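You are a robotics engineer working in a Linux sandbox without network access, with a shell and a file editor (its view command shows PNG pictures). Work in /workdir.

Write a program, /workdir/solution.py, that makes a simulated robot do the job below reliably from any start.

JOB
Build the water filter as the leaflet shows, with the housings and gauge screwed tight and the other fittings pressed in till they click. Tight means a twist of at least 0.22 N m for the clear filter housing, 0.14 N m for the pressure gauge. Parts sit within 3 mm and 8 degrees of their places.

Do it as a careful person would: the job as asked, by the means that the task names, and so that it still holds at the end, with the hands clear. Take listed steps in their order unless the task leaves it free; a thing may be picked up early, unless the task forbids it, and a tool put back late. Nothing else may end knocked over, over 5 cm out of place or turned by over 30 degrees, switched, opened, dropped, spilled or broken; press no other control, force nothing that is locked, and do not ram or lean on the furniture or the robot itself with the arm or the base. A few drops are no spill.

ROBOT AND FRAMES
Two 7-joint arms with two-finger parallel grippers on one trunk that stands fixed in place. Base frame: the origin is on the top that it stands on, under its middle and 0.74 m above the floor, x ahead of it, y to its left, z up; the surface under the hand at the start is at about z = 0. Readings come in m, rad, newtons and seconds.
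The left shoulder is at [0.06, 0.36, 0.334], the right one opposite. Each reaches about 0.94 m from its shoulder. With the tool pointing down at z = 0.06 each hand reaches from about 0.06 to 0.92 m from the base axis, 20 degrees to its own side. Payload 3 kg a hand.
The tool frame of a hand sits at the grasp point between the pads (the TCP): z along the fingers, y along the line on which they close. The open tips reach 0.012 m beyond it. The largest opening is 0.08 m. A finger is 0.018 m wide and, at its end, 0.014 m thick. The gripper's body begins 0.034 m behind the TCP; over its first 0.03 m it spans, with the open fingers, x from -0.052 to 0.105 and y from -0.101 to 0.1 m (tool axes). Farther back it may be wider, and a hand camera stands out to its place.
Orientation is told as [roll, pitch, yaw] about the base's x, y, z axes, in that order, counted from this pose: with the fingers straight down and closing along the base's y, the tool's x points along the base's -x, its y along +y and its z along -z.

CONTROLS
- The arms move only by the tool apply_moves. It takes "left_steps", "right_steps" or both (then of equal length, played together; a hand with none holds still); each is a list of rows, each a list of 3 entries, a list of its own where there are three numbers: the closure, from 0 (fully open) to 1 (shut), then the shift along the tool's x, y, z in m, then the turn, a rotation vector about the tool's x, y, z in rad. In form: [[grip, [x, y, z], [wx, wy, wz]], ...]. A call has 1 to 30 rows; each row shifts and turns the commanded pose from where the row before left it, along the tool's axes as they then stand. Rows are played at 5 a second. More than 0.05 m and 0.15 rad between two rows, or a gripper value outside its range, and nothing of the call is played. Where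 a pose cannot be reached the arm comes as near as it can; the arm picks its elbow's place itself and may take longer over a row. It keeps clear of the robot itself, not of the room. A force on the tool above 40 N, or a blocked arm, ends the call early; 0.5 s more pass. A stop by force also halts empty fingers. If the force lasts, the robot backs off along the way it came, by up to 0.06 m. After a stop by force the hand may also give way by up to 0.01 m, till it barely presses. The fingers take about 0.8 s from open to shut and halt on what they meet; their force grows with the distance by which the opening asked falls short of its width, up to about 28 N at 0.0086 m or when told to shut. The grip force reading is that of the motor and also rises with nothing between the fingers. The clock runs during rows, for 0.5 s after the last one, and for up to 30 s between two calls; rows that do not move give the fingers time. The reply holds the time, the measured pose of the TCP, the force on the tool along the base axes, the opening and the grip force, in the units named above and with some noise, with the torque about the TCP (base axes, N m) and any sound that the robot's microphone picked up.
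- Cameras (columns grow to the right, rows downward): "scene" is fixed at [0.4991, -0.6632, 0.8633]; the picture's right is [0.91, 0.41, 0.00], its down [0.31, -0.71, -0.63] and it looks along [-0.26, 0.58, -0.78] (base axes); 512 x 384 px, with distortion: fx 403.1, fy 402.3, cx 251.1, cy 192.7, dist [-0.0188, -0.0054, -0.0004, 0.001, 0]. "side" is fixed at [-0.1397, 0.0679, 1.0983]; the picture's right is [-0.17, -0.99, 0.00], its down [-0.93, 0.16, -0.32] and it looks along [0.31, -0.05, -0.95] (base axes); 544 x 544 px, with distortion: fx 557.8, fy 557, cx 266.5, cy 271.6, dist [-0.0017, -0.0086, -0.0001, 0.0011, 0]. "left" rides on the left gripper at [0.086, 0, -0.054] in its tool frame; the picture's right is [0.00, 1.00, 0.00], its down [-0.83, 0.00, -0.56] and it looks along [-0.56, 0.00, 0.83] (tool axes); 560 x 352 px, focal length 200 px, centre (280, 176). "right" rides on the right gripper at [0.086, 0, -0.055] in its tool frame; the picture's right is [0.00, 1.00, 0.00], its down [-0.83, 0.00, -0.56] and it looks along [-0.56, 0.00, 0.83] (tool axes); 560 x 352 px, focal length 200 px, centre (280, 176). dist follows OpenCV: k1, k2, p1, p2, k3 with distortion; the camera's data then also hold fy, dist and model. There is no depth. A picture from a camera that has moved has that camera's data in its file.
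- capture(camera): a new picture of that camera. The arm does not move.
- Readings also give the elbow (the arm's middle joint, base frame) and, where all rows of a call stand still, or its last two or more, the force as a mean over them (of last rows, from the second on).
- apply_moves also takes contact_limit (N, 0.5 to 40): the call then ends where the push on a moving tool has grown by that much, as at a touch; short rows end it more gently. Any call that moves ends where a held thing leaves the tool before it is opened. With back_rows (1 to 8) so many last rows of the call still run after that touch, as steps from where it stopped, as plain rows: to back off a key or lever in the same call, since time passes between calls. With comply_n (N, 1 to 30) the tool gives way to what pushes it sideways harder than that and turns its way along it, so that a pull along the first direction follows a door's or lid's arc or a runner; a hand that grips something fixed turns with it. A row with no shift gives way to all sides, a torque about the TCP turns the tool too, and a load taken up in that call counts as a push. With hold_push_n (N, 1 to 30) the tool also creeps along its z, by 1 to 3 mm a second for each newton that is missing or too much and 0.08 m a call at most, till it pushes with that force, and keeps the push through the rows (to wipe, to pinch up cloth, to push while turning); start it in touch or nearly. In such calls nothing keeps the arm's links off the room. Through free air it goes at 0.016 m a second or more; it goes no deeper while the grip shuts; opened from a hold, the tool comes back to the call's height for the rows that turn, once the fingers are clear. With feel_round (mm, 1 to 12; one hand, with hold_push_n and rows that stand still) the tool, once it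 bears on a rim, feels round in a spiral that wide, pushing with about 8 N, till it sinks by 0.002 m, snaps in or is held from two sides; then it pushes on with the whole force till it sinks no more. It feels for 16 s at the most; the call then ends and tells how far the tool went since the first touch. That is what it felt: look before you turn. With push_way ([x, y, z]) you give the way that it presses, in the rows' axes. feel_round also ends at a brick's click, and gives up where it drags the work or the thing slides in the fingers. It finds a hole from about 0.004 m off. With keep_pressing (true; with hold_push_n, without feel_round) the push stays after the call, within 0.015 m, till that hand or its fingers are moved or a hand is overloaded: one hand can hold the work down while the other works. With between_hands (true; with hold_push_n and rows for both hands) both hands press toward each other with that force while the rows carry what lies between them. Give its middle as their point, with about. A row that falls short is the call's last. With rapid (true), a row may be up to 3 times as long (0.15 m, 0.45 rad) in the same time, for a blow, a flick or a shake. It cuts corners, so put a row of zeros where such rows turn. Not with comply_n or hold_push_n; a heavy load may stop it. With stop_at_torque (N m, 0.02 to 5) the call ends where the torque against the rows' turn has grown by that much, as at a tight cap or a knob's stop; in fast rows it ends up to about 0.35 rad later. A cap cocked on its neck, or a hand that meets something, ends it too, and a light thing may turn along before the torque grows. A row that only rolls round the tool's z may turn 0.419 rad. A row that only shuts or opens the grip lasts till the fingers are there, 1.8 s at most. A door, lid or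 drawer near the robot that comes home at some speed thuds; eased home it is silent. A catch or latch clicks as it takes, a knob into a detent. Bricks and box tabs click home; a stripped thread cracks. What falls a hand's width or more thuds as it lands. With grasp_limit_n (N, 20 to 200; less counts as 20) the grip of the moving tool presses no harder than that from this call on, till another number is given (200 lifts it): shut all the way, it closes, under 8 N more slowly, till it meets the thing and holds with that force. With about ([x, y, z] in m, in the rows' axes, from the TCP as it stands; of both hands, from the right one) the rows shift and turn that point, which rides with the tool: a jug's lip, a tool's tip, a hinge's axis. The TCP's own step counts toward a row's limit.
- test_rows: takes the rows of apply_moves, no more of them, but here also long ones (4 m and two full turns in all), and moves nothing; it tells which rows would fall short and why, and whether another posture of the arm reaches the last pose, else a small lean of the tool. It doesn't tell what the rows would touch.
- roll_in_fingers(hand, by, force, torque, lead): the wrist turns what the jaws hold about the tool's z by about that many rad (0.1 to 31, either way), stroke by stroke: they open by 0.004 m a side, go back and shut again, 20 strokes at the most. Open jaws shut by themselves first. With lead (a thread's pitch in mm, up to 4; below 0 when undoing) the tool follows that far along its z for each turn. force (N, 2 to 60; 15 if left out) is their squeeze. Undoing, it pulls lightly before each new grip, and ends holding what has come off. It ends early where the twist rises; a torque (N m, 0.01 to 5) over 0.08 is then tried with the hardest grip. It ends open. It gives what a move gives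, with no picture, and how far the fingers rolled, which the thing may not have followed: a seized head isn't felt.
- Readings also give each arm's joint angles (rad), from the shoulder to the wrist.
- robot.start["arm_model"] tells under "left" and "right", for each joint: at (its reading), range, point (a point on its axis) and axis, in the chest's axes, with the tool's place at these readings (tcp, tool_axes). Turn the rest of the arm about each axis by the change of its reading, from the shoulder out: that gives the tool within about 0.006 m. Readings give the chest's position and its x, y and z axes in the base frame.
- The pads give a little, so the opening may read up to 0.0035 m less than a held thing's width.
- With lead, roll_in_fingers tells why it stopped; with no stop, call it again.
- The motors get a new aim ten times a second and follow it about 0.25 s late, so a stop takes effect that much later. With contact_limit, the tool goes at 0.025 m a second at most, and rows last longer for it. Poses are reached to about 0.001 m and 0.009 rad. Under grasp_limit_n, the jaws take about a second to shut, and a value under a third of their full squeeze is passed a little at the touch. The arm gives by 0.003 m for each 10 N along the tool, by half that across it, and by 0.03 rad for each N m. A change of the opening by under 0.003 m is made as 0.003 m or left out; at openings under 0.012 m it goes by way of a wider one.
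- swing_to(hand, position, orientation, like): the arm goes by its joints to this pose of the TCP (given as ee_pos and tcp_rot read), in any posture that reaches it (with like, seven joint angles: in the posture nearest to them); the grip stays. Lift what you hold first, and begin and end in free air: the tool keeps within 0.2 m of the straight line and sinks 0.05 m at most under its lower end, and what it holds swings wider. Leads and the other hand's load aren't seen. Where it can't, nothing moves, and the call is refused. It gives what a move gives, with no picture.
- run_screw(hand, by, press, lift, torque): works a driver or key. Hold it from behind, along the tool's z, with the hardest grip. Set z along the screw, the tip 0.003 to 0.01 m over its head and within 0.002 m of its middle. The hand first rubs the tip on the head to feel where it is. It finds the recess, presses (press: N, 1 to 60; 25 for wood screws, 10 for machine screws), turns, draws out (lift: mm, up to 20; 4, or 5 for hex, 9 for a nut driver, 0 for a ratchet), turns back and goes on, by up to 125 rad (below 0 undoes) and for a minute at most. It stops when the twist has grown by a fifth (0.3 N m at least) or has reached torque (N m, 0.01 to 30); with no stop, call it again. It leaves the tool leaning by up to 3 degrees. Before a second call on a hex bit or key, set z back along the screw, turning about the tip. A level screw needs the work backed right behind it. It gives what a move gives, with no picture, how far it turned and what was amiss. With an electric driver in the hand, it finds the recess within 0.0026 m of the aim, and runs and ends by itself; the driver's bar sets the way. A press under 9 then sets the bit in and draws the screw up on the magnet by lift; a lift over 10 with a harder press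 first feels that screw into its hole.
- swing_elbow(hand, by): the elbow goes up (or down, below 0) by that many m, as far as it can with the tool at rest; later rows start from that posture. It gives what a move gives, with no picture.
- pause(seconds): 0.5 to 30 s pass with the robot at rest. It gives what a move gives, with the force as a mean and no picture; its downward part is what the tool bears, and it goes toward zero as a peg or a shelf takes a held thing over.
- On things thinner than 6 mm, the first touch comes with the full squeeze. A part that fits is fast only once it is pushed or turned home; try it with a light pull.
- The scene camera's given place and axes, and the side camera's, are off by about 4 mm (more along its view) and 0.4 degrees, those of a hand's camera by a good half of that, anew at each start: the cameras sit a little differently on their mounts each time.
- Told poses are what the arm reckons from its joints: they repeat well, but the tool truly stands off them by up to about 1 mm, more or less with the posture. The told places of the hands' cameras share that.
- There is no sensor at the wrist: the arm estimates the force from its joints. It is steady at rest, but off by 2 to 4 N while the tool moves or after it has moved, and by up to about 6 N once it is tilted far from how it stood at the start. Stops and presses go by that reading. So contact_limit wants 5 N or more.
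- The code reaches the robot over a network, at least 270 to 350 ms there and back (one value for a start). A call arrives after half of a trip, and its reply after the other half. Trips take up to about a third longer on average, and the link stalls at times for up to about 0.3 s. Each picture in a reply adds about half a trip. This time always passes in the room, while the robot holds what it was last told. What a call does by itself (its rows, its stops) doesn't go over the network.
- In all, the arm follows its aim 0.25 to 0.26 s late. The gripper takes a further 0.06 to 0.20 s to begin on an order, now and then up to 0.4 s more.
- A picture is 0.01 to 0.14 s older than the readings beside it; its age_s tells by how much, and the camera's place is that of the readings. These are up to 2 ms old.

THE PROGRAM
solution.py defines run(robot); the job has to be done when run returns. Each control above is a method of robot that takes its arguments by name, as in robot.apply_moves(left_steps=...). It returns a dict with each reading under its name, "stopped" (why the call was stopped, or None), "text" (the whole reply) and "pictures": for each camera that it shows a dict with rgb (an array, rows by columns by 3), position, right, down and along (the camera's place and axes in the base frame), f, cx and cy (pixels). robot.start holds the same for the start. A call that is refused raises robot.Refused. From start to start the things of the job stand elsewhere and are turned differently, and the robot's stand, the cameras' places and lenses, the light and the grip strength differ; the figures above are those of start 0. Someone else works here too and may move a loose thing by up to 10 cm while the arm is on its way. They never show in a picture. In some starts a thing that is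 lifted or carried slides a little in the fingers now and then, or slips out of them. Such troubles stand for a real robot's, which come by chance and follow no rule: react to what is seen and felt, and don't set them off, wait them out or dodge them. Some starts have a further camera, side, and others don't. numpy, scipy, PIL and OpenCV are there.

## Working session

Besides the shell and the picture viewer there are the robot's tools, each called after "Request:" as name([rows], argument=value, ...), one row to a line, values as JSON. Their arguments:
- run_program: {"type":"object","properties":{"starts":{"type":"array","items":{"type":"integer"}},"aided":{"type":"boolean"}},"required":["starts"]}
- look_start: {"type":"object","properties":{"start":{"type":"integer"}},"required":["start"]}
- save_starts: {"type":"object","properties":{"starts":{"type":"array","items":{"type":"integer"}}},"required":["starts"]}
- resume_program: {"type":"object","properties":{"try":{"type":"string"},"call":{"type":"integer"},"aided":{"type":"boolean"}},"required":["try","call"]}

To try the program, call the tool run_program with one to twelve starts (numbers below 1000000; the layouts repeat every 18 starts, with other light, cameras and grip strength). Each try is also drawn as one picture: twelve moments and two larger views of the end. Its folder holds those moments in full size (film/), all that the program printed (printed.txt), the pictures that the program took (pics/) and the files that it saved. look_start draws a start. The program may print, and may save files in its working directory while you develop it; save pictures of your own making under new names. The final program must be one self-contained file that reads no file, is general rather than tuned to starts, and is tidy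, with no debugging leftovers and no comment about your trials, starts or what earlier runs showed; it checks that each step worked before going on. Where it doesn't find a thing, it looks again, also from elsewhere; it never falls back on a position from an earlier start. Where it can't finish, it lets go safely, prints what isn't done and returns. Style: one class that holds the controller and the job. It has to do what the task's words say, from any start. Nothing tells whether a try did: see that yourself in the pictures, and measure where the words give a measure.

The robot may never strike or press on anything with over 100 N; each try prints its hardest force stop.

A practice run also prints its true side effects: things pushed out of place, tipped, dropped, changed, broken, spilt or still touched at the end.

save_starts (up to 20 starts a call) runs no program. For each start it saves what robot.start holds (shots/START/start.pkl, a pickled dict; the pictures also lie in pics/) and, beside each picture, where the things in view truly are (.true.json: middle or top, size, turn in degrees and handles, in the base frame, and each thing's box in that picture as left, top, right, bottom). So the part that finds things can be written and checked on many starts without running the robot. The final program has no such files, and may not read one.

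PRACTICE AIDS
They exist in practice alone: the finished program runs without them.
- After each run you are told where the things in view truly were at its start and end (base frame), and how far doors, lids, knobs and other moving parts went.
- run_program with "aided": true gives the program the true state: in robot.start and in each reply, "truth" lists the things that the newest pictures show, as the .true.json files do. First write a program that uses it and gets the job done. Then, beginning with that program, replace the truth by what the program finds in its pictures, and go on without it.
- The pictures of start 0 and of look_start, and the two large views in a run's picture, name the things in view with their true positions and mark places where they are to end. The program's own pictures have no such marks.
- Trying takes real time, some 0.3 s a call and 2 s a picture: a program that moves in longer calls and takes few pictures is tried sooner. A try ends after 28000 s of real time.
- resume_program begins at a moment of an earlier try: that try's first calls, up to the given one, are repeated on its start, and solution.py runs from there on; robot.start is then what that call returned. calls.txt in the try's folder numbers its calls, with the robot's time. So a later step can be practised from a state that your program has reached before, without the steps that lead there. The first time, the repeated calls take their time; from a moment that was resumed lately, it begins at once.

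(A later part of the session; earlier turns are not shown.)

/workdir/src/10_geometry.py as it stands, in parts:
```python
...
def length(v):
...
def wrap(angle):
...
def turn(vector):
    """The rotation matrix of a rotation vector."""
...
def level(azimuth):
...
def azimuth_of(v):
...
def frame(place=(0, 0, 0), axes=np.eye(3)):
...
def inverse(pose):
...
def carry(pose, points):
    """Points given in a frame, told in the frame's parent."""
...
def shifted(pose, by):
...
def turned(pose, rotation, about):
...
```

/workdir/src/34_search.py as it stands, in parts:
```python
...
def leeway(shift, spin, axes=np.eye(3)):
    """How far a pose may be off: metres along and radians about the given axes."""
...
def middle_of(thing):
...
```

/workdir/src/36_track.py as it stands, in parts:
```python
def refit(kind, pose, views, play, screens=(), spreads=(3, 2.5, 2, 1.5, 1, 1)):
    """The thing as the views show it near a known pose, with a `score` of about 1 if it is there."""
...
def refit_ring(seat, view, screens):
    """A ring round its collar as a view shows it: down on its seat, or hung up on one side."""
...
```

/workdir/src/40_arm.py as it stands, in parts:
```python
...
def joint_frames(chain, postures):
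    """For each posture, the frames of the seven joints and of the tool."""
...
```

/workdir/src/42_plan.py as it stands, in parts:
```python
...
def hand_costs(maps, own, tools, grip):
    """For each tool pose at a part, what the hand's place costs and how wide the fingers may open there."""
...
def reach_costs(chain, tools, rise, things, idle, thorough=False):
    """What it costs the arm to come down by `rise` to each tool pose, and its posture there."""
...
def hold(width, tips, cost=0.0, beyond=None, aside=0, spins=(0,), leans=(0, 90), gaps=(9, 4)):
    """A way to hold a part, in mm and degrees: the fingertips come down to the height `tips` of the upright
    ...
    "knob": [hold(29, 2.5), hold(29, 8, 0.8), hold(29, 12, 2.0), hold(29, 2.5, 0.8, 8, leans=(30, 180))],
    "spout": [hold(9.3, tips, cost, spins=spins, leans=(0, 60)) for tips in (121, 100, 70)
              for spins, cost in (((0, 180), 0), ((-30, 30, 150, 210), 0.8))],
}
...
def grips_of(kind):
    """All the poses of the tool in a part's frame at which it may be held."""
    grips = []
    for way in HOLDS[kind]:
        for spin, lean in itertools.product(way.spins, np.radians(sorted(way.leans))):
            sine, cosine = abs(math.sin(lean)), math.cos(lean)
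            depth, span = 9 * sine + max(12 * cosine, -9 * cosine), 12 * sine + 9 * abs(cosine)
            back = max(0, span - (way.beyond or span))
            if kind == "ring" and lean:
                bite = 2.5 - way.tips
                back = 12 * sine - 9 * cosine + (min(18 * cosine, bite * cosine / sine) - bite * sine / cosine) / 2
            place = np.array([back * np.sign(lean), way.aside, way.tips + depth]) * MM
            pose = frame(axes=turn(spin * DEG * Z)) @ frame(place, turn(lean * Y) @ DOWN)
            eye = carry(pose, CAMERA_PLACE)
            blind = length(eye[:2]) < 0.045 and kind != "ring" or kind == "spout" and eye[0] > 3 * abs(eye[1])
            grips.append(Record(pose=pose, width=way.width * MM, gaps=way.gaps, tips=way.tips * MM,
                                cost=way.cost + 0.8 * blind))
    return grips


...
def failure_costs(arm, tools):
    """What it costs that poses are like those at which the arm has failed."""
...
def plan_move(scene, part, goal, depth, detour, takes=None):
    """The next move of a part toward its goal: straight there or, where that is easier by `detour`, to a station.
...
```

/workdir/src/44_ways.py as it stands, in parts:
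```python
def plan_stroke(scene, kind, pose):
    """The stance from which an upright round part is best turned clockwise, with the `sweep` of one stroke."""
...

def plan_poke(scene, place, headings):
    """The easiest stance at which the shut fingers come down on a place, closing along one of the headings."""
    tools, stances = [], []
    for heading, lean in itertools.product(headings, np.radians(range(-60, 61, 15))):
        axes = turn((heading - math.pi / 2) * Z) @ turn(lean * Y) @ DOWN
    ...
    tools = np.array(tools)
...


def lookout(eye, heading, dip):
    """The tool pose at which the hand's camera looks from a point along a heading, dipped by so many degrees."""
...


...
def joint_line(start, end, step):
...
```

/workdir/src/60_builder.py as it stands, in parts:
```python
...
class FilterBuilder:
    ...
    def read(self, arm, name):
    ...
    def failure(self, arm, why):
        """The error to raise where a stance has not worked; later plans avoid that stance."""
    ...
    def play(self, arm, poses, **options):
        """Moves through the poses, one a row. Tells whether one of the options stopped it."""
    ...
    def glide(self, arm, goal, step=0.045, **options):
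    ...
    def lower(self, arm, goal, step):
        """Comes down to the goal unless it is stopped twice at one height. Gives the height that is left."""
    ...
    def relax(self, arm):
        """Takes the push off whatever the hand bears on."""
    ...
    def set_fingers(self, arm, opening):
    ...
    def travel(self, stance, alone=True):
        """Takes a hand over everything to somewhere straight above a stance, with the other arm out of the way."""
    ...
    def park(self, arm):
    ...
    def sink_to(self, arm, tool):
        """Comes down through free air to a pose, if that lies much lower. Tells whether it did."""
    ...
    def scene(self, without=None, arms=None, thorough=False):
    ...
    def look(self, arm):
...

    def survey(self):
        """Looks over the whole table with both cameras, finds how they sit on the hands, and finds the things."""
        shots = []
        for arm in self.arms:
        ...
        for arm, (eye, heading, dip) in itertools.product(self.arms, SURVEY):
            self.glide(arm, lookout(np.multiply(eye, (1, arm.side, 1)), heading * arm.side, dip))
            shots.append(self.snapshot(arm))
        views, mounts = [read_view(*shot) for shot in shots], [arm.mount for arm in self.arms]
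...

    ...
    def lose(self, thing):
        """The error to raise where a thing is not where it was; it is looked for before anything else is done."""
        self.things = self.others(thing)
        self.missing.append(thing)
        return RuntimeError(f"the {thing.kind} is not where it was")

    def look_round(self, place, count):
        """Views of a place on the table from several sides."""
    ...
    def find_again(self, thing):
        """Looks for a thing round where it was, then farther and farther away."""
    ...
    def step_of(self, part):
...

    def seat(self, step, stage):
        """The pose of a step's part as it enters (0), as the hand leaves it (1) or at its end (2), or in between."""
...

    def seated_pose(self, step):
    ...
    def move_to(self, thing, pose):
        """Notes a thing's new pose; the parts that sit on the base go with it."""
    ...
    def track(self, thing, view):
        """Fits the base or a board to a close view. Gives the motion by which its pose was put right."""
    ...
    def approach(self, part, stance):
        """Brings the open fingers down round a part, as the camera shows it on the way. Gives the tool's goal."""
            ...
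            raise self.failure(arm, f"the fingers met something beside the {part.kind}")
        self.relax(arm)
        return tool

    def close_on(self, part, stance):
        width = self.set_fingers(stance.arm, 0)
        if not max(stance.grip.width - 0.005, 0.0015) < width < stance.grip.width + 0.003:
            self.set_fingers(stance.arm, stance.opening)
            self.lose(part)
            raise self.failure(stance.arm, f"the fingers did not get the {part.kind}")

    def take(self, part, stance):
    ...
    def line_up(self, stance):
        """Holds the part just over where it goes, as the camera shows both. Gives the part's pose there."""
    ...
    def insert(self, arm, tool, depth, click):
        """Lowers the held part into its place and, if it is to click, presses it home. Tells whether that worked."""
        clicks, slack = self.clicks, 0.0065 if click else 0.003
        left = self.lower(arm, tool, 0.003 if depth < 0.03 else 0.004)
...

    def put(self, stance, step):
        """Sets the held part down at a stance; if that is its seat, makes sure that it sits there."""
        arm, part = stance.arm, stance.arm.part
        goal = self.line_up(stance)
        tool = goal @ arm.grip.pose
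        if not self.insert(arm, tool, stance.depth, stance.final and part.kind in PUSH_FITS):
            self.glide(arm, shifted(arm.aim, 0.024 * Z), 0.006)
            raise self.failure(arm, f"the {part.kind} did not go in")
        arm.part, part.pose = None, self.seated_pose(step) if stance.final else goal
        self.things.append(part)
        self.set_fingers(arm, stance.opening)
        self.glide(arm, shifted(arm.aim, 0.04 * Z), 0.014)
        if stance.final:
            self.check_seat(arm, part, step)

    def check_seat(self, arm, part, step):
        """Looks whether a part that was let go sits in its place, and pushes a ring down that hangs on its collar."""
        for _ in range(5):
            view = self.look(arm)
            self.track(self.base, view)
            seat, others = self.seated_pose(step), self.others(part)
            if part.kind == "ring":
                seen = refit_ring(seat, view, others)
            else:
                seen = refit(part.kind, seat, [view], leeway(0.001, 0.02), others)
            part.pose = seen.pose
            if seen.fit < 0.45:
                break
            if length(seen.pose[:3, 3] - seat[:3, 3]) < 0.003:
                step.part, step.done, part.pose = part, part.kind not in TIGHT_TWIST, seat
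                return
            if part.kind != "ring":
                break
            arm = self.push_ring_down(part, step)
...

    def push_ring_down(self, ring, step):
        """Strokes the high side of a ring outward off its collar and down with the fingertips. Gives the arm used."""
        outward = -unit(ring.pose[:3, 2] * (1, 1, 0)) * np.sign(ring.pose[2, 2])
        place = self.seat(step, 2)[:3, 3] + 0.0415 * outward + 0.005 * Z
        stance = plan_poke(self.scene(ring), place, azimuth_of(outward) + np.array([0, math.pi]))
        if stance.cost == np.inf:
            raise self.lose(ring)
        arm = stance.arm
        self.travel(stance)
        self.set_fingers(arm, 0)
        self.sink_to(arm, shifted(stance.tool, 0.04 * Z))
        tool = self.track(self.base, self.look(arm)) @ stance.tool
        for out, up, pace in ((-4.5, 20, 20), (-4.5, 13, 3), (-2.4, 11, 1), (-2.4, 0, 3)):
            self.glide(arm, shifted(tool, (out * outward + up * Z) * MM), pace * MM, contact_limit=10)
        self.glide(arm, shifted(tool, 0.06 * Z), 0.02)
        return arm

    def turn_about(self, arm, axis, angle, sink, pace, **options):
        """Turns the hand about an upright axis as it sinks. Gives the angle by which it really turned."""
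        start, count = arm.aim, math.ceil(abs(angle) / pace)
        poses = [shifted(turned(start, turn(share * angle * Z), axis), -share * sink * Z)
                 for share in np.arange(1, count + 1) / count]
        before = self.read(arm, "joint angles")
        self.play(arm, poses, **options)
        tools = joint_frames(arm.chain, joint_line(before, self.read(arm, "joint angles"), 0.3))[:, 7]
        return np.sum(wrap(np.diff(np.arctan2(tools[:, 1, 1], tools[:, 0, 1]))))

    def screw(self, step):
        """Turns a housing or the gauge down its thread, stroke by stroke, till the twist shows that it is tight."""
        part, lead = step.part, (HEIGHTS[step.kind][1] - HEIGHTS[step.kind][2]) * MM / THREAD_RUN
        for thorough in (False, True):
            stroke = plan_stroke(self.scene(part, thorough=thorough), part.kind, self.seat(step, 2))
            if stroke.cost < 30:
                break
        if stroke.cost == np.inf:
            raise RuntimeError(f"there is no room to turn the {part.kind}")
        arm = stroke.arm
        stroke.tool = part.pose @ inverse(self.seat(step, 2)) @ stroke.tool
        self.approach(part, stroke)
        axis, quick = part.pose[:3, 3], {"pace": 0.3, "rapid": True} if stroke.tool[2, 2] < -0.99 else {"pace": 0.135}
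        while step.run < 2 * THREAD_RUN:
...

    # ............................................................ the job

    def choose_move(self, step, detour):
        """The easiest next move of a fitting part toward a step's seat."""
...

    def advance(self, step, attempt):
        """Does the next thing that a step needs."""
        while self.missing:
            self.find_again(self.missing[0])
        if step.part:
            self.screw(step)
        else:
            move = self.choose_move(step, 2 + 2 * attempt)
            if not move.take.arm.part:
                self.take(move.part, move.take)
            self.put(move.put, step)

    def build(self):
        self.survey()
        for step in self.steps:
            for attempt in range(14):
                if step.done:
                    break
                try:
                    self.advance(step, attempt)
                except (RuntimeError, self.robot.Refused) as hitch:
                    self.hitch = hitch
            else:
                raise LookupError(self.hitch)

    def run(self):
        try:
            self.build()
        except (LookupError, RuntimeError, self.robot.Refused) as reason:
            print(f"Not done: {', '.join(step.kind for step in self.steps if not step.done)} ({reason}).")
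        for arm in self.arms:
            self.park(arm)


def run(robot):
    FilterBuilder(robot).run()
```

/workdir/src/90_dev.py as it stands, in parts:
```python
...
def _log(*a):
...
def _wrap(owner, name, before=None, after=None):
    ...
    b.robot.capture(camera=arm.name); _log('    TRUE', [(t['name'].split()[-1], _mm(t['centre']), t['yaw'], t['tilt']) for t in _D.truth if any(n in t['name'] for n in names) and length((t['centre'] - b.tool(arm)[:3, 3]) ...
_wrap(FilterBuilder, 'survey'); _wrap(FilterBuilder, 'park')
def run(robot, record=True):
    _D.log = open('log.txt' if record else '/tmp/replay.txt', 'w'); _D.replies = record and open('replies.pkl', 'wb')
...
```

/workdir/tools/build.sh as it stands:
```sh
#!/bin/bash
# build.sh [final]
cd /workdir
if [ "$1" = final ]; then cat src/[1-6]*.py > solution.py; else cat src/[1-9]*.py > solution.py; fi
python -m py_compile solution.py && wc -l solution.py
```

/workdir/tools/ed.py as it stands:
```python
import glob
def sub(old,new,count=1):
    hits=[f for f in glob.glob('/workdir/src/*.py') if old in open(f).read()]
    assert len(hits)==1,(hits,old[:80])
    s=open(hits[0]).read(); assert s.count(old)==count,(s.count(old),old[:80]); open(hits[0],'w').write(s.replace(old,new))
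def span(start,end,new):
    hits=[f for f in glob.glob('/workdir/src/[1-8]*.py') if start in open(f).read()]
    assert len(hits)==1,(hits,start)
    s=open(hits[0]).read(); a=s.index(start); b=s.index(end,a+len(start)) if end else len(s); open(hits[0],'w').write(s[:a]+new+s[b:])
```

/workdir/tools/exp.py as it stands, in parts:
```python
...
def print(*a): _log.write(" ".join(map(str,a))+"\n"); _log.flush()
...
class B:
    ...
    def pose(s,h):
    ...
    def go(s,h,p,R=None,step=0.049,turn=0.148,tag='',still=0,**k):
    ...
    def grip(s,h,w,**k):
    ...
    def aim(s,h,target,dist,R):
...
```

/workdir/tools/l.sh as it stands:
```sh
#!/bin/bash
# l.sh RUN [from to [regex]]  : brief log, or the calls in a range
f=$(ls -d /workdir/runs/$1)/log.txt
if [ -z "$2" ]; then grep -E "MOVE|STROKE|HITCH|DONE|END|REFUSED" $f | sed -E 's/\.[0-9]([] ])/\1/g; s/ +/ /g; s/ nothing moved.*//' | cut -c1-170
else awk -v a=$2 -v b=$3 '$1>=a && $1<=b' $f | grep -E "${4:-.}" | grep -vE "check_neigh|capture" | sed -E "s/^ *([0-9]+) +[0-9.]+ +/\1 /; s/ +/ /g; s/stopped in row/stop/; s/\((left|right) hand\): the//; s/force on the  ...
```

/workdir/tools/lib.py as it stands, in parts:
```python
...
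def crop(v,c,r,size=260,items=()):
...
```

```bash
cd /workdir
cd tools && python - <<'E'
from ed import *
span("def plan_poke(", "def lookout(", '''def plan_poke(scene, place, outward):
    """The easiest stance at which the shut fingertips come down on a place; a leaning edge points outward."""
    tools, stances = [], []
    for spin, lean in itertools.product(range(0, 360, 20), np.radians(range(-45, 46, 15))):
        if not lean or abs(spin % 180 - 90) < 45:
            axes = turn((azimuth_of(outward) + spin * DEG) * Z) @ turn(lean * Y) @ DOWN
            tools.append(frame(place - axes @ (-0.009 * np.sign(lean), 0, 0.012), axes))
    tools = np.array(tools)
    room = hand_costs(scene.maps, scene.maps, tools, Record(width=0, gaps=(0,)))[0]
    for arm in scene.arms:
        costs, postures = reach_costs(arm.chain, tools, 0.05, scene.things, arm.idle_twin, True)
        costs += room + failure_costs(arm, tools) + 2 * length(arm.aim[:3, 3] - place)
        k = costs.argmin()
        stances.append(Record(arm=arm, tool=tools[k], posture=postures[k], cost=costs[k], opening=0))
    return min(stances, key=lambda stance: stance.cost)


''')
span("    def push_ring_down(", "    # ............................................................ the job", '''    def push_ring_down(self, ring, step):
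        """Presses the high side of a ring off the top of its collar with the fingertips. Gives the arm used."""
        outward = -level(azimuth_of(ring.pose[:3, 2] * ring.pose[2, 2]))
        stance = plan_poke(self.scene(ring), self.seat(step, 2)[:3, 3] + 0.025 * (outward + Z), outward)
        if stance.cost == np.inf:
            raise RuntimeError("there is no room to press the ring down")
        arm = stance.arm
        self.travel(stance)
        self.set_fingers(arm, 0)
        self.sink_to(arm, shifted(stance.tool, 0.03 * Z))
        tool = self.track(self.base, self.look(arm)) @ stance.tool
        self.glide(arm, shifted(tool, 0.003 * Z))
        self.glide(arm, shifted(tool, -0.012 * Z), 0.002, contact_limit=12)
        self.glide(arm, shifted(tool, 0.05 * Z), 0.02)
        return arm

    def turn_about(self, arm, axis, angle, sink, pace, **options):
        """Turns the hand about an upright axis as it sinks. Tells whether one of the options stopped it."""
        shares = np.linspace(0, 1, 2 + int(abs(angle) / pace))[1:]
        poses = [shifted(turned(arm.aim, turn(share * angle * Z), axis), -share * sink * Z) for share in shares]
        return self.play(arm, poses, **options)

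    def turned_since(self, arm, posture):
        """The angle by which the hand has turned clockwise since the arm had a posture."""
        tools = joint_frames(arm.chain, joint_line(posture, self.read(arm, "joint angles"), 0.3))[:, 7]
        return -np.sum(wrap(np.diff(np.arctan2(tools[:, 1, 1], tools[:, 0, 1]))))

    def turn_on(self, step, stroke):
        """Grips a threaded part, turns it by one stroke and lets go. Gives the twist that it stood, if it stopped."""
        arm, axis = stroke.arm, step.part.pose[:3, 3]
        lead = (HEIGHTS[step.kind][1] - HEIGHTS[step.kind][2]) * MM / THREAD_RUN
        self.close_on(step.part, stroke)
        start = self.read(arm, "joint angles")
        try:
            self.glide(arm, shifted(self.tool(arm), -0.001 * Z))
            free = min(stroke.sweep, THREAD_RUN - 0.7 - step.run)
            stopped = free > 0.1 and self.turn_about(arm, axis, -free, lead * free, stop_at_torque=0.8, **stroke.quick)
            rest = stroke.sweep - self.turned_since(arm, start)
            if rest > 0.1:
                stopped = self.turn_about(arm, axis, -rest, lead * rest, 0.06, stop_at_torque=0.5)
            if stopped:
                self.play(arm, [turned(arm.aim, turn(-0.03 * Z), axis)] * 3)
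            twist = self.read(arm, "moment")[2]
        finally:
            self.set_fingers(arm, stroke.opening)
            step.run += self.turned_since(arm, start)
            self.move_to(step.part, step.part.pose)
        return (twist - self.read(arm, "moment")[2]) * stopped

    def screw(self, step):
        """Turns a housing or the gauge down its thread, stroke by stroke, till the twist shows that it is tight."""
        part = step.part
        for thorough in (False, True):
            stroke = plan_stroke(self.scene(part, thorough=thorough), part.kind, self.seat(step, 2))
            if stroke.cost < 30:
                break
        if stroke.cost == np.inf:
            raise RuntimeError(f"there is no room to turn the {part.kind}")
        stroke.tool = part.pose @ inverse(self.seat(step, 2)) @ stroke.tool
        stroke.quick = {"pace": 0.3, "rapid": True} if stroke.tool[2, 2] < -0.99 else {"pace": 0.135}
        arm = stroke.arm
        self.approach(part, stroke)
        start = self.read(arm, "joint angles")
        for _ in range(4 + int(max(THREAD_RUN - step.run, 2) / stroke.sweep)):
            if self.turn_on(step, stroke) > TIGHT_TWIST[part.kind] + 0.15:
                if step.run < 0.8 * THREAD_RUN:
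                    raise self.failure(arm, f"the {part.kind} sticks on its thread")
                step.done = True
                return
            height = (part.pose @ stroke.grip.pose)[2, 3]
            self.turn_about(arm, part.pose[:3, 3], self.turned_since(arm, start), arm.aim[2, 3] - height, **stroke.quick)
        raise self.failure(arm, f"the {part.kind} does not get tight")

''')
sub('''            blind = length(eye[:2]) < 0.045 and kind != "ring" or kind == "spout" and eye[0] > 3 * abs(eye[1])
''','''            blind = length(eye[:2]) < 0.045 and kind != "ring" or kind == "spout" and eye[0] > 3 * abs(eye[1])
''')
sub("cost=way.cost + 0.8 * blind))", 'cost=way.cost + blind * (8 if kind == "spout" else 0.8)))')
sub('''    "spout": [hold(9.3, tips, cost, spins=spins, leans=(0, 60)) for tips in (121, 100, 70)
              for spins, cost in (((0, 180), 0), ((-30, 30, 150, 210), 0.8))],''',
'''    "spout": [hold(9.3, tips, cost, spins=(-30, 0, 30, 150, 180, 210), leans=(0, 60))
              for tips, cost in ((121, 2), (100, 1), (70, 0))],''')
E
cat t_plan.py par.sh why.py
```

```text
import sys,time
from lib import *
np.set_printoptions(suppress=True,precision=2,linewidth=200)
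PARK=np.array([-0.25,-0.6,0,2.35,0,1.25,0])
SEAT={'ring':(55,55),'cream':(37,56),'black':(37,56),'green':(37,56),'housing':(45.4,129),'elbow':(35.7,47.7),'gauge':(40,45.5),'stopper':(35,45.5),'knob':(40.5,52.5),'spout':(35.5,53.5)}
import os
if not os.path.exists('/workdir/view/walls.pkl'):
    o={}
    for s in range(18):
        W,_=col_views(s); wy=0.4+table_edge(W[3:6],np.array([.55,.4,0]),Y,.35); o[s]=(0.45+table_edge(W[3:6],np.array([.45,wy-.17,0]),X,.15),wy)
    pickle.dump(o,open('/workdir/view/walls.pkl','wb'))
WALLS=pickle.load(open('/workdir/view/walls.pkl','rb'))
def setup(s):
    st=load(s)['start']; chest=frame(st['chest position'],np.transpose(st['chest axes']))
    arms=[Record(name=h,chain=make_chain(st['arm_model'][h],chest),failures=[]) for h in ('left','right')]
    for a,b in (arms,arms[::-1]): a.idle_twin=arm_thing(b.chain,PARK)
    T=[make_thing(k,at_rest(k,p) if k in HOLDS else p) for k,p in pickle.load(open(f'/workdir/view/found{s}.pkl','rb'))]
    return arms,T+[make_thing('robot',np.eye(4)),make_thing('walls',frame((*WALLS[s],0)))]
def tilt(t): return round(angle_between(t[:3,2],-Z)/DEG)
if __name__=='__main__':
  for s in eval(sys.argv[1]):
    arms,T=setup(s); base=T[0]; t0=time.time(); line=''
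    jobs=[('ring',c) for c in COLLARS.values()]+list(COLLARS.items())+[('housing',c) for c in COLLARS.values()]+list(PORTS.items())
    for kind,xy in jobs:
        seat=base.pose@frame(np.array((*xy,SEAT[kind][0]))*MM,turn(Z*math.pi*(kind=='elbow'))); line+=f" {kind[:2]}:"
        for n in range(3):
          for styles in (False,True):
            opts=[]
            for part in [t for t in T if t.kind==kind and not hasattr(t,'done')]:
                O=[t for t in T if t is not part]
                sc=Record(arms=arms,things=O,maps=relief(O+[make_thing('berth',np.eye(4))]),thorough=styles)
                opts.append(plan_move(sc,part,seat,(SEAT[kind][1]-SEAT[kind][0])*MM,2+2*n))
            m=min(opts,key=lambda o:o.cost); part=m.part
            if m.cost<12: break
          if m.cost>1e3: line+='XXXXX'; break
          if m.cost>6 or n: line+=f"{m.take.arm.name[0].upper()}{tilt(m.take.tool)}/{tilt(m.put.tool)}={m.cost:.0f}"+'*'*styles+'~'*int(m.take.grip.cost>1.4)
          if m.put.final: break
          line+='P>' if m.put.part[2,3]>.035 else 'S>' if m.put.depth else '>'; part.pose=m.put.part
        part.pose=shifted(seat,-Z*{'ring':.021,'housing':.0074,'gauge':.0037}.get(kind,0)); part.done=1
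    print(s,f'{time.time()-t0:.0f}s',line,flush=True)
#!/bin/bash
cd /workdir/tools; export OMP_NUM_THREADS=1; f=$1; shift
(python $f "range(0,9)" "$@" > /tmp/o1 2>&1 &  python $f "range(9,18)" "$@" > /tmp/o2 2>&1; wait); cat /tmp/o1 /tmp/o2
from t_plan import *
def why(s,kind,pose=None,T=None,arms=None,n=4,which=None):
    if T is None: arms,T=setup(s)
    order=list(SEAT)
    T=[t for t in T if t.kind not in order[:order.index(kind)]]
    for part in [t for t in T if t.kind==kind and (which is None or which(t))]:
        O=[t for t in T if t is not part]; maps=relief(O+[make_thing('berth',np.eye(4))]); own=relief([part],2); rows=[]
        print(s,kind,'at',middle_of(part)*1000,'up',part.pose[2,:3],'foot',round(foot_of(kind,part.pose)*1000,1))
        for n_,g in enumerate(grips_of(kind)):
            tools=alike_poses(kind,part.pose)@g.pose; tools=tools[(tools[:,2,2]<.1)&(abs(tools[:,2,1])<.6)]
            if not len(tools): continue
            f=finger_points(g.width+2*MM*g.gaps[-1])
            R=np.array([headroom([maps[2]],tools,HAND_POINTS)[0]-.0021,headroom([own[2]],tools,HAND_POINTS)[0]-.003,headroom([maps[1]],tools,finger_points(g.width))[0],headroom([maps[1]],tools,f)[0],headroom([own[1]],tools,finger_points(g.width+2*MM*g.gaps[0]))[0]]).T*1000
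            C=np.array([reach_costs(a.chain,tools,.07,O,a.idle_twin,True)[0] for a in arms]).T
            rows+=[(r.min(),n_,tilt(t),round(azimuth_of(-t[:3,2])/DEG),round(t[2,1],2),r.round(1),c.round(1)) for r,t,c in zip(R,tools,C)]
        rows.sort(key=lambda r:-r[0])
        for r in rows[:1]+[r for r in rows if np.isfinite(r[-1]).any()][:n]: print('    ',*r[1:])
if __name__=='__main__':
    for s in eval(sys.argv[1]): why(s,sys.argv[2],n=int(sys.argv[3]),which=eval(sys.argv[4]) if len(sys.argv)>4 else None)
```

```bash
cd /workdir && time tools/par.sh t_plan.py; cat tools/top.py | head -30
```

```text
0 13s  ri: ri:R45/45=9~ ri:R45/45=14*~ cr: bl: gr: ho: ho: ho: el:XXXXX ga:R51/0=12*S>L30/30=4 st:R30/30=8 kn:L8/0=11*>L45/45=6 sp:
1 12s  ri: ri: ri: cr: bl: gr: ho: ho: ho:L12/0=9>L15/75=5 el:L47/42=11S>L30/30=3 ga: st: kn: sp:
2 9s  ri: ri: ri: cr: bl: gr: ho: ho: ho: el:L45/45=14*~S>L45/45=4 ga: st: kn: sp:
3 12s  ri: ri: ri: cr: bl: gr: ho: ho: ho:L41/60=17*~ el:L44/45=22*~S>R15/15=6 ga: st: kn: sp:
4 11s  ri: ri: ri:L45/45=6~ cr: bl: gr: ho: ho: ho: el:L26/66=42*S>L48/48=31*P>R84/84=22* ga: st: kn: sp:
5 15s  ri: ri: ri: cr: bl: gr: ho: ho:L1/0=9~P>L15/75=5 ho:XXXXX el:L32/60=12*S>L30/30=4 ga: st: kn: sp:
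6 15s  ri: ri:L45/45=8~ ri:R15/15=9*~ cr: bl: gr: ho: ho:L1/90=7~ ho:L15/90=8~ el:L54/36=15*S>R15/15=7* ga: st: kn: sp:
7 9s  ri: ri: ri: cr: bl: gr: ho: ho: ho: el:R15/74=14*~P>R45/45=4 ga: st: kn: sp:R13/15=7~P>L0/0=2~
8 8s  ri: ri: ri: cr: bl: gr: ho: ho: ho:R19/15=10~P>L45/45=5 el:L9/60=11S>R15/15=5 ga: st: kn: sp:
9 19s  ri: ri: ri: cr: bl: gr: ho: ho: ho: el:R0/0=20*>L30/60=14*S>R36/36=4 ga: st: kn:L23/45=10* sp:
10 13s  ri: ri: ri:R45/45=7~ cr: bl: gr: ho: ho: ho:L22/75=8 el:L28/60=13*S>R30/30=2 ga: st: kn:R50/75=13*~ sp:R11/15=6~
11 13s  ri: ri: ri: cr: bl: gr: ho: ho: ho: el:R5/0=29*>L30/60=14*S>L30/30=5 ga: st: kn: sp:
12 11s  ri: ri: ri: cr: bl: gr: ho: ho: ho:L15/75=6 el:L32/60=17*~S>R30/30=2 ga: st:L39/45=7 kn: sp:
13 10s  ri: ri:L45/45=7~ ri:R15/15=11~ cr: bl: gr: ho: ho: ho: el:L25/66=16*S>L30/30=5 ga: st: kn: sp:L27/30=7
14 4s  ri: ri: ri: cr: bl: gr: ho: ho: ho: el:XXXXX ga: st: kn: sp:
15 14s  ri: ri: ri: cr: bl: gr: ho: ho: ho: el:R31/60=14*S>L45/45=5 ga: st: kn: sp:
16 7s  ri: ri: ri: cr: bl: gr: ho: ho: ho: el:L32/60=10S>R30/30=2 ga: st: kn: sp:
17 18s  ri: ri: ri: cr: bl: gr: ho: ho:L2/0=8P>R15/75=5 ho:L2/0=9~P>L0/90=5 el:L28/66=16*S>L45/45=4 ga: st: kn: sp:
import sys
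from lib import *
COL={**PAL,None:(200,200,200),'steel':(160,160,190)}
def topview(things,k=420,extra=()):
    im=np.full((int(.85*k),int(1.2*k),3),(90,60,30),np.uint8)
    P=[];C=[]
    for kind,pose in things:
        sk=SK.setdefault(kind,None) or skin(SHAPES[kind],int(300+60000*SHAPES[kind].reach**1.2)); SK[kind]=sk
        P.append(carry(pose,sk.points)); C+=[COL[c] for c in sk.colours]
    for p,c in extra: P.append(p); C+=[c]*len(p)
    P=np.vstack(P); C=np.array(C); o=np.argsort(P[:,2]); P=P[o]; C=C[o]
    r=((.8-P[:,0])*k).astype(int); c=((.6-P[:,1])*k).astype(int); ok=(r>=0)&(r<im.shape[0]-1)&(c>=0)&(c<im.shape[1]-1)
    for a in (0,1):
        for b in (0,1): im[r[ok]+a,c[ok]+b]=C[ok]
    return im
SK={}
if __name__=='__main__':
    ims=[]
    for s in eval(sys.argv[1]):
        im=topview(pickle.load(open(f'/workdir/view/found{s}.pkl','rb'))+[('robot',np.eye(4))]); cv2.putText(im,str(s),(5,25),0,.9,(255,255,0),2); ims.append(im)
    mont(ims,'/workdir/view/a.png',4)
real	1m50.539s
user	3m32.920s
sys	0m1.425s
```

```bash
cd /workdir/tools && rm ../src/95_exp.py && python - <<'E'
from ed import *
span("    def put(self, stance, step):", "    def push_ring_down(", '''    def put(self, stance, step):
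        """Sets the held part down at a stance; if that is its seat, makes sure how it sits there."""
        arm, part = stance.arm, stance.arm.part
        goal, click = self.line_up(stance), stance.final and part.kind in PUSH_FITS
        if not self.insert(arm, goal @ arm.grip.pose, stance.depth, click):
            raise self.failure(arm, f"the {part.kind} did not go in")
        part.pose = self.seated_pose(step) if stance.final else goal
        if click:
            step.part, step.done = part, True
        self.let_go(arm, stance.opening)
        if stance.final and not click:
            self.check_seat(arm, part, step)

    def let_go(self, arm, opening):
        self.things.append(arm.part)
        arm.part = None
        self.set_fingers(arm, opening)
        self.glide(arm, shifted(arm.aim, 0.04 * Z), 0.014)

    def check_seat(self, arm, part, step):
        """Looks how a part sits in its place."""
        view = self.look(arm)
        self.track(self.base, view)
        seat, others = self.seated_pose(step), self.others(part)
        if part.kind == "ring":
            seen = refit_ring(seat, view, others)
        else:
            seen = refit(part.kind, seat, [view], leeway(0.001, 0.02), others)
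        part.pose = seen.pose
        if seen.fit < 0.45:
            raise self.lose(part)

''')
sub('''fingertips. Gives the arm used."""''','''fingertips."""''')
sub('''        self.glide(arm, shifted(tool, 0.05 * Z), 0.02)
        return arm
''','''        self.glide(arm, shifted(tool, 0.05 * Z), 0.02)
        self.check_seat(arm, ring, step)
''')
sub('''        self.relax(arm)
        return self.clicks > clicks if click else left < slack or not depth
''','''        self.relax(arm)
        if self.clicks > clicks if click else left < slack or not depth:
            return True
        home = click and self.tool(arm)[2, 3] < tool[2, 3] + 0.002
        fast = home and self.glide(arm, shifted(arm.aim, 0.007 * Z), 0.001, contact_limit=9)
        if not fast:
            self.glide(arm, shifted(tool, (depth + 0.01) * Z), 0.006)
        return fast
''')
sub('''        """Lowers the held part into its place and, if it is to click, presses it home. Tells whether that worked."""
''','''        """Lowers the held part into its place and tells whether that worked; if not, it is drawn out again.

        A part that is to click is pressed home. Where no click is heard, a light pull shows whether it is fast.
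        """
''')
sub('''        self.things = self.others(thing)
        self.missing.append(thing)
''','''        self.things = self.others(thing)
        self.missing.append(thing)
        if self.step_of(thing):
            self.step_of(thing).part = None
''')
span("    def advance(self, step, attempt):", "def run(robot):", '''    def advance(self, step, attempt):
        """Does the next thing that a step needs."""
        if not self.base:
            self.survey(attempt)
        while self.missing:
            self.find_again(self.missing[0])
        middle = carry(self.seated_pose(step), SHAPES[step.kind].middle)
        part = min(self.loose_parts(step.kind), key=lambda part: length(middle_of(part) - middle), default=None)
        off = middle_of(part) - middle if part else np.ones(3)
        if step.part:
            self.screw(step)
        elif length(off) < (0.007 if step.run else 0.003) and step.kind not in PUSH_FITS:
            step.part, step.done, part.pose = part, step.kind not in TIGHT_TWIST, self.seated_pose(step)
        elif length(off[:2]) < 0.007 and step.kind == "ring":
            self.push_ring_down(part, step)
        else:
            step.run, move = 0.0, self.choose_move(step, 2 + 2 * attempt)
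            if not move.take.arm.part:
                self.take(move.part, move.take)
            self.put(move.put, step)

    def complete(self, step):
        hitch = None
        for attempt in range(18):
            try:
                self.advance(step, attempt)
            except (RuntimeError, self.robot.Refused) as error:
                hitch = error
            if step.done:
                return
        raise LookupError(hitch or f"the {step.kind} does not get to its place")

    def stand_clear(self, arm):
        """Sets down whatever a hand still holds and takes the arm away."""
        for attempt in range(4):
            try:
                if arm.part:
                    move = self.plan(arm.part, None, 0, 0, True)
                    if move.cost < np.inf and attempt < 2:
                        self.put(move.put, None)
                    else:
                        self.lower(arm, shifted(arm.aim, -arm.aim[2, 3] * Z), 0.005)
                        self.let_go(arm, arm.grip.width + 0.016)
                return self.park(arm)
            except (RuntimeError, self.robot.Refused) as error:
                print(f"The {arm.name} arm is not clear yet: {error}.")

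    def run(self):
        try:
            for step in self.steps:
                self.complete(step)
        except LookupError as reason:
            print(f"Not done: {', '.join(step.kind for step in self.steps if not step.done)} ({reason}).")
        for arm in self.arms:
            self.stand_clear(arm)


''')
span("    def choose_move(self, step, detour):", "    def advance(", '''    def plan(self, part, goal, depth, detour, thorough):
        for arm in self.arms:
            if arm.part is part:
                held = {(arm.name, -1): Record(arm=arm, grip=arm.grip, number=-1, cost=0)}
                return plan_move(self.scene(None, [arm], thorough), part, goal, depth, detour + 3, held)
        return plan_move(self.scene(part, None, thorough), part, goal, depth, detour)

    def choose_move(self, step, detour):
        """The easiest next move of a fitting part toward a step's seat."""
        goal, depth = self.seat(step, 1), (HEIGHTS[step.kind][0] - HEIGHTS[step.kind][1]) * MM
        parts = [arm.part for arm in self.arms if arm.part] or self.loose_parts(step.kind)
        for thorough in (False, True):
            moves = [self.plan(part, goal if part.kind == step.kind else None, depth, detour, thorough) for part in parts]
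            best = min(moves, key=lambda move: move.cost)
            if best.cost < 12:
                break
        if best.cost == np.inf:
            raise LookupError(f"there is no way to get the {step.kind} to its place")
        return best

''')
sub('''    def seat(self, step, stage):''','''    def loose_parts(self, *kinds):
        return [thing for thing in self.things if thing.kind in kinds and not self.step_of(thing)]

    def seat(self, step, stage):''')
sub('''    def survey(self):
        """Looks over the whole table with both cameras, finds how they sit on the hands, and finds the things."""
''','''    def survey(self, again):
        """Looks over the whole table with both cameras, finds how they sit on the hands, and finds the things."""
''')
sub('''            self.glide(arm, lookout(np.multiply(eye, (1, arm.side, 1)), heading * arm.side, dip))
''','''            eye = np.multiply(eye, (1, arm.side, 1)) + bool(again) * self.dice.uniform(0, 0.02, 3)
            self.glide(arm, lookout(eye, heading * arm.side, dip))
''')
sub("_wrap(FilterBuilder, 'survey'); _wrap(FilterBuilder, 'park')", """_wrap(FilterBuilder, 'survey'); _wrap(FilterBuilder, 'park')
_wrap(FilterBuilder, 'turn_on', after=lambda r, b, step, s: r and _log('TWIST %.2f run%.2f' % (r, step.run / 2 / math.pi)))""")
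E
sed -i 's/MOVE|STROKE/MOVE|TWIST|STROKE/' l.sh; ./build.sh
```

```text
2085 solution.py
```

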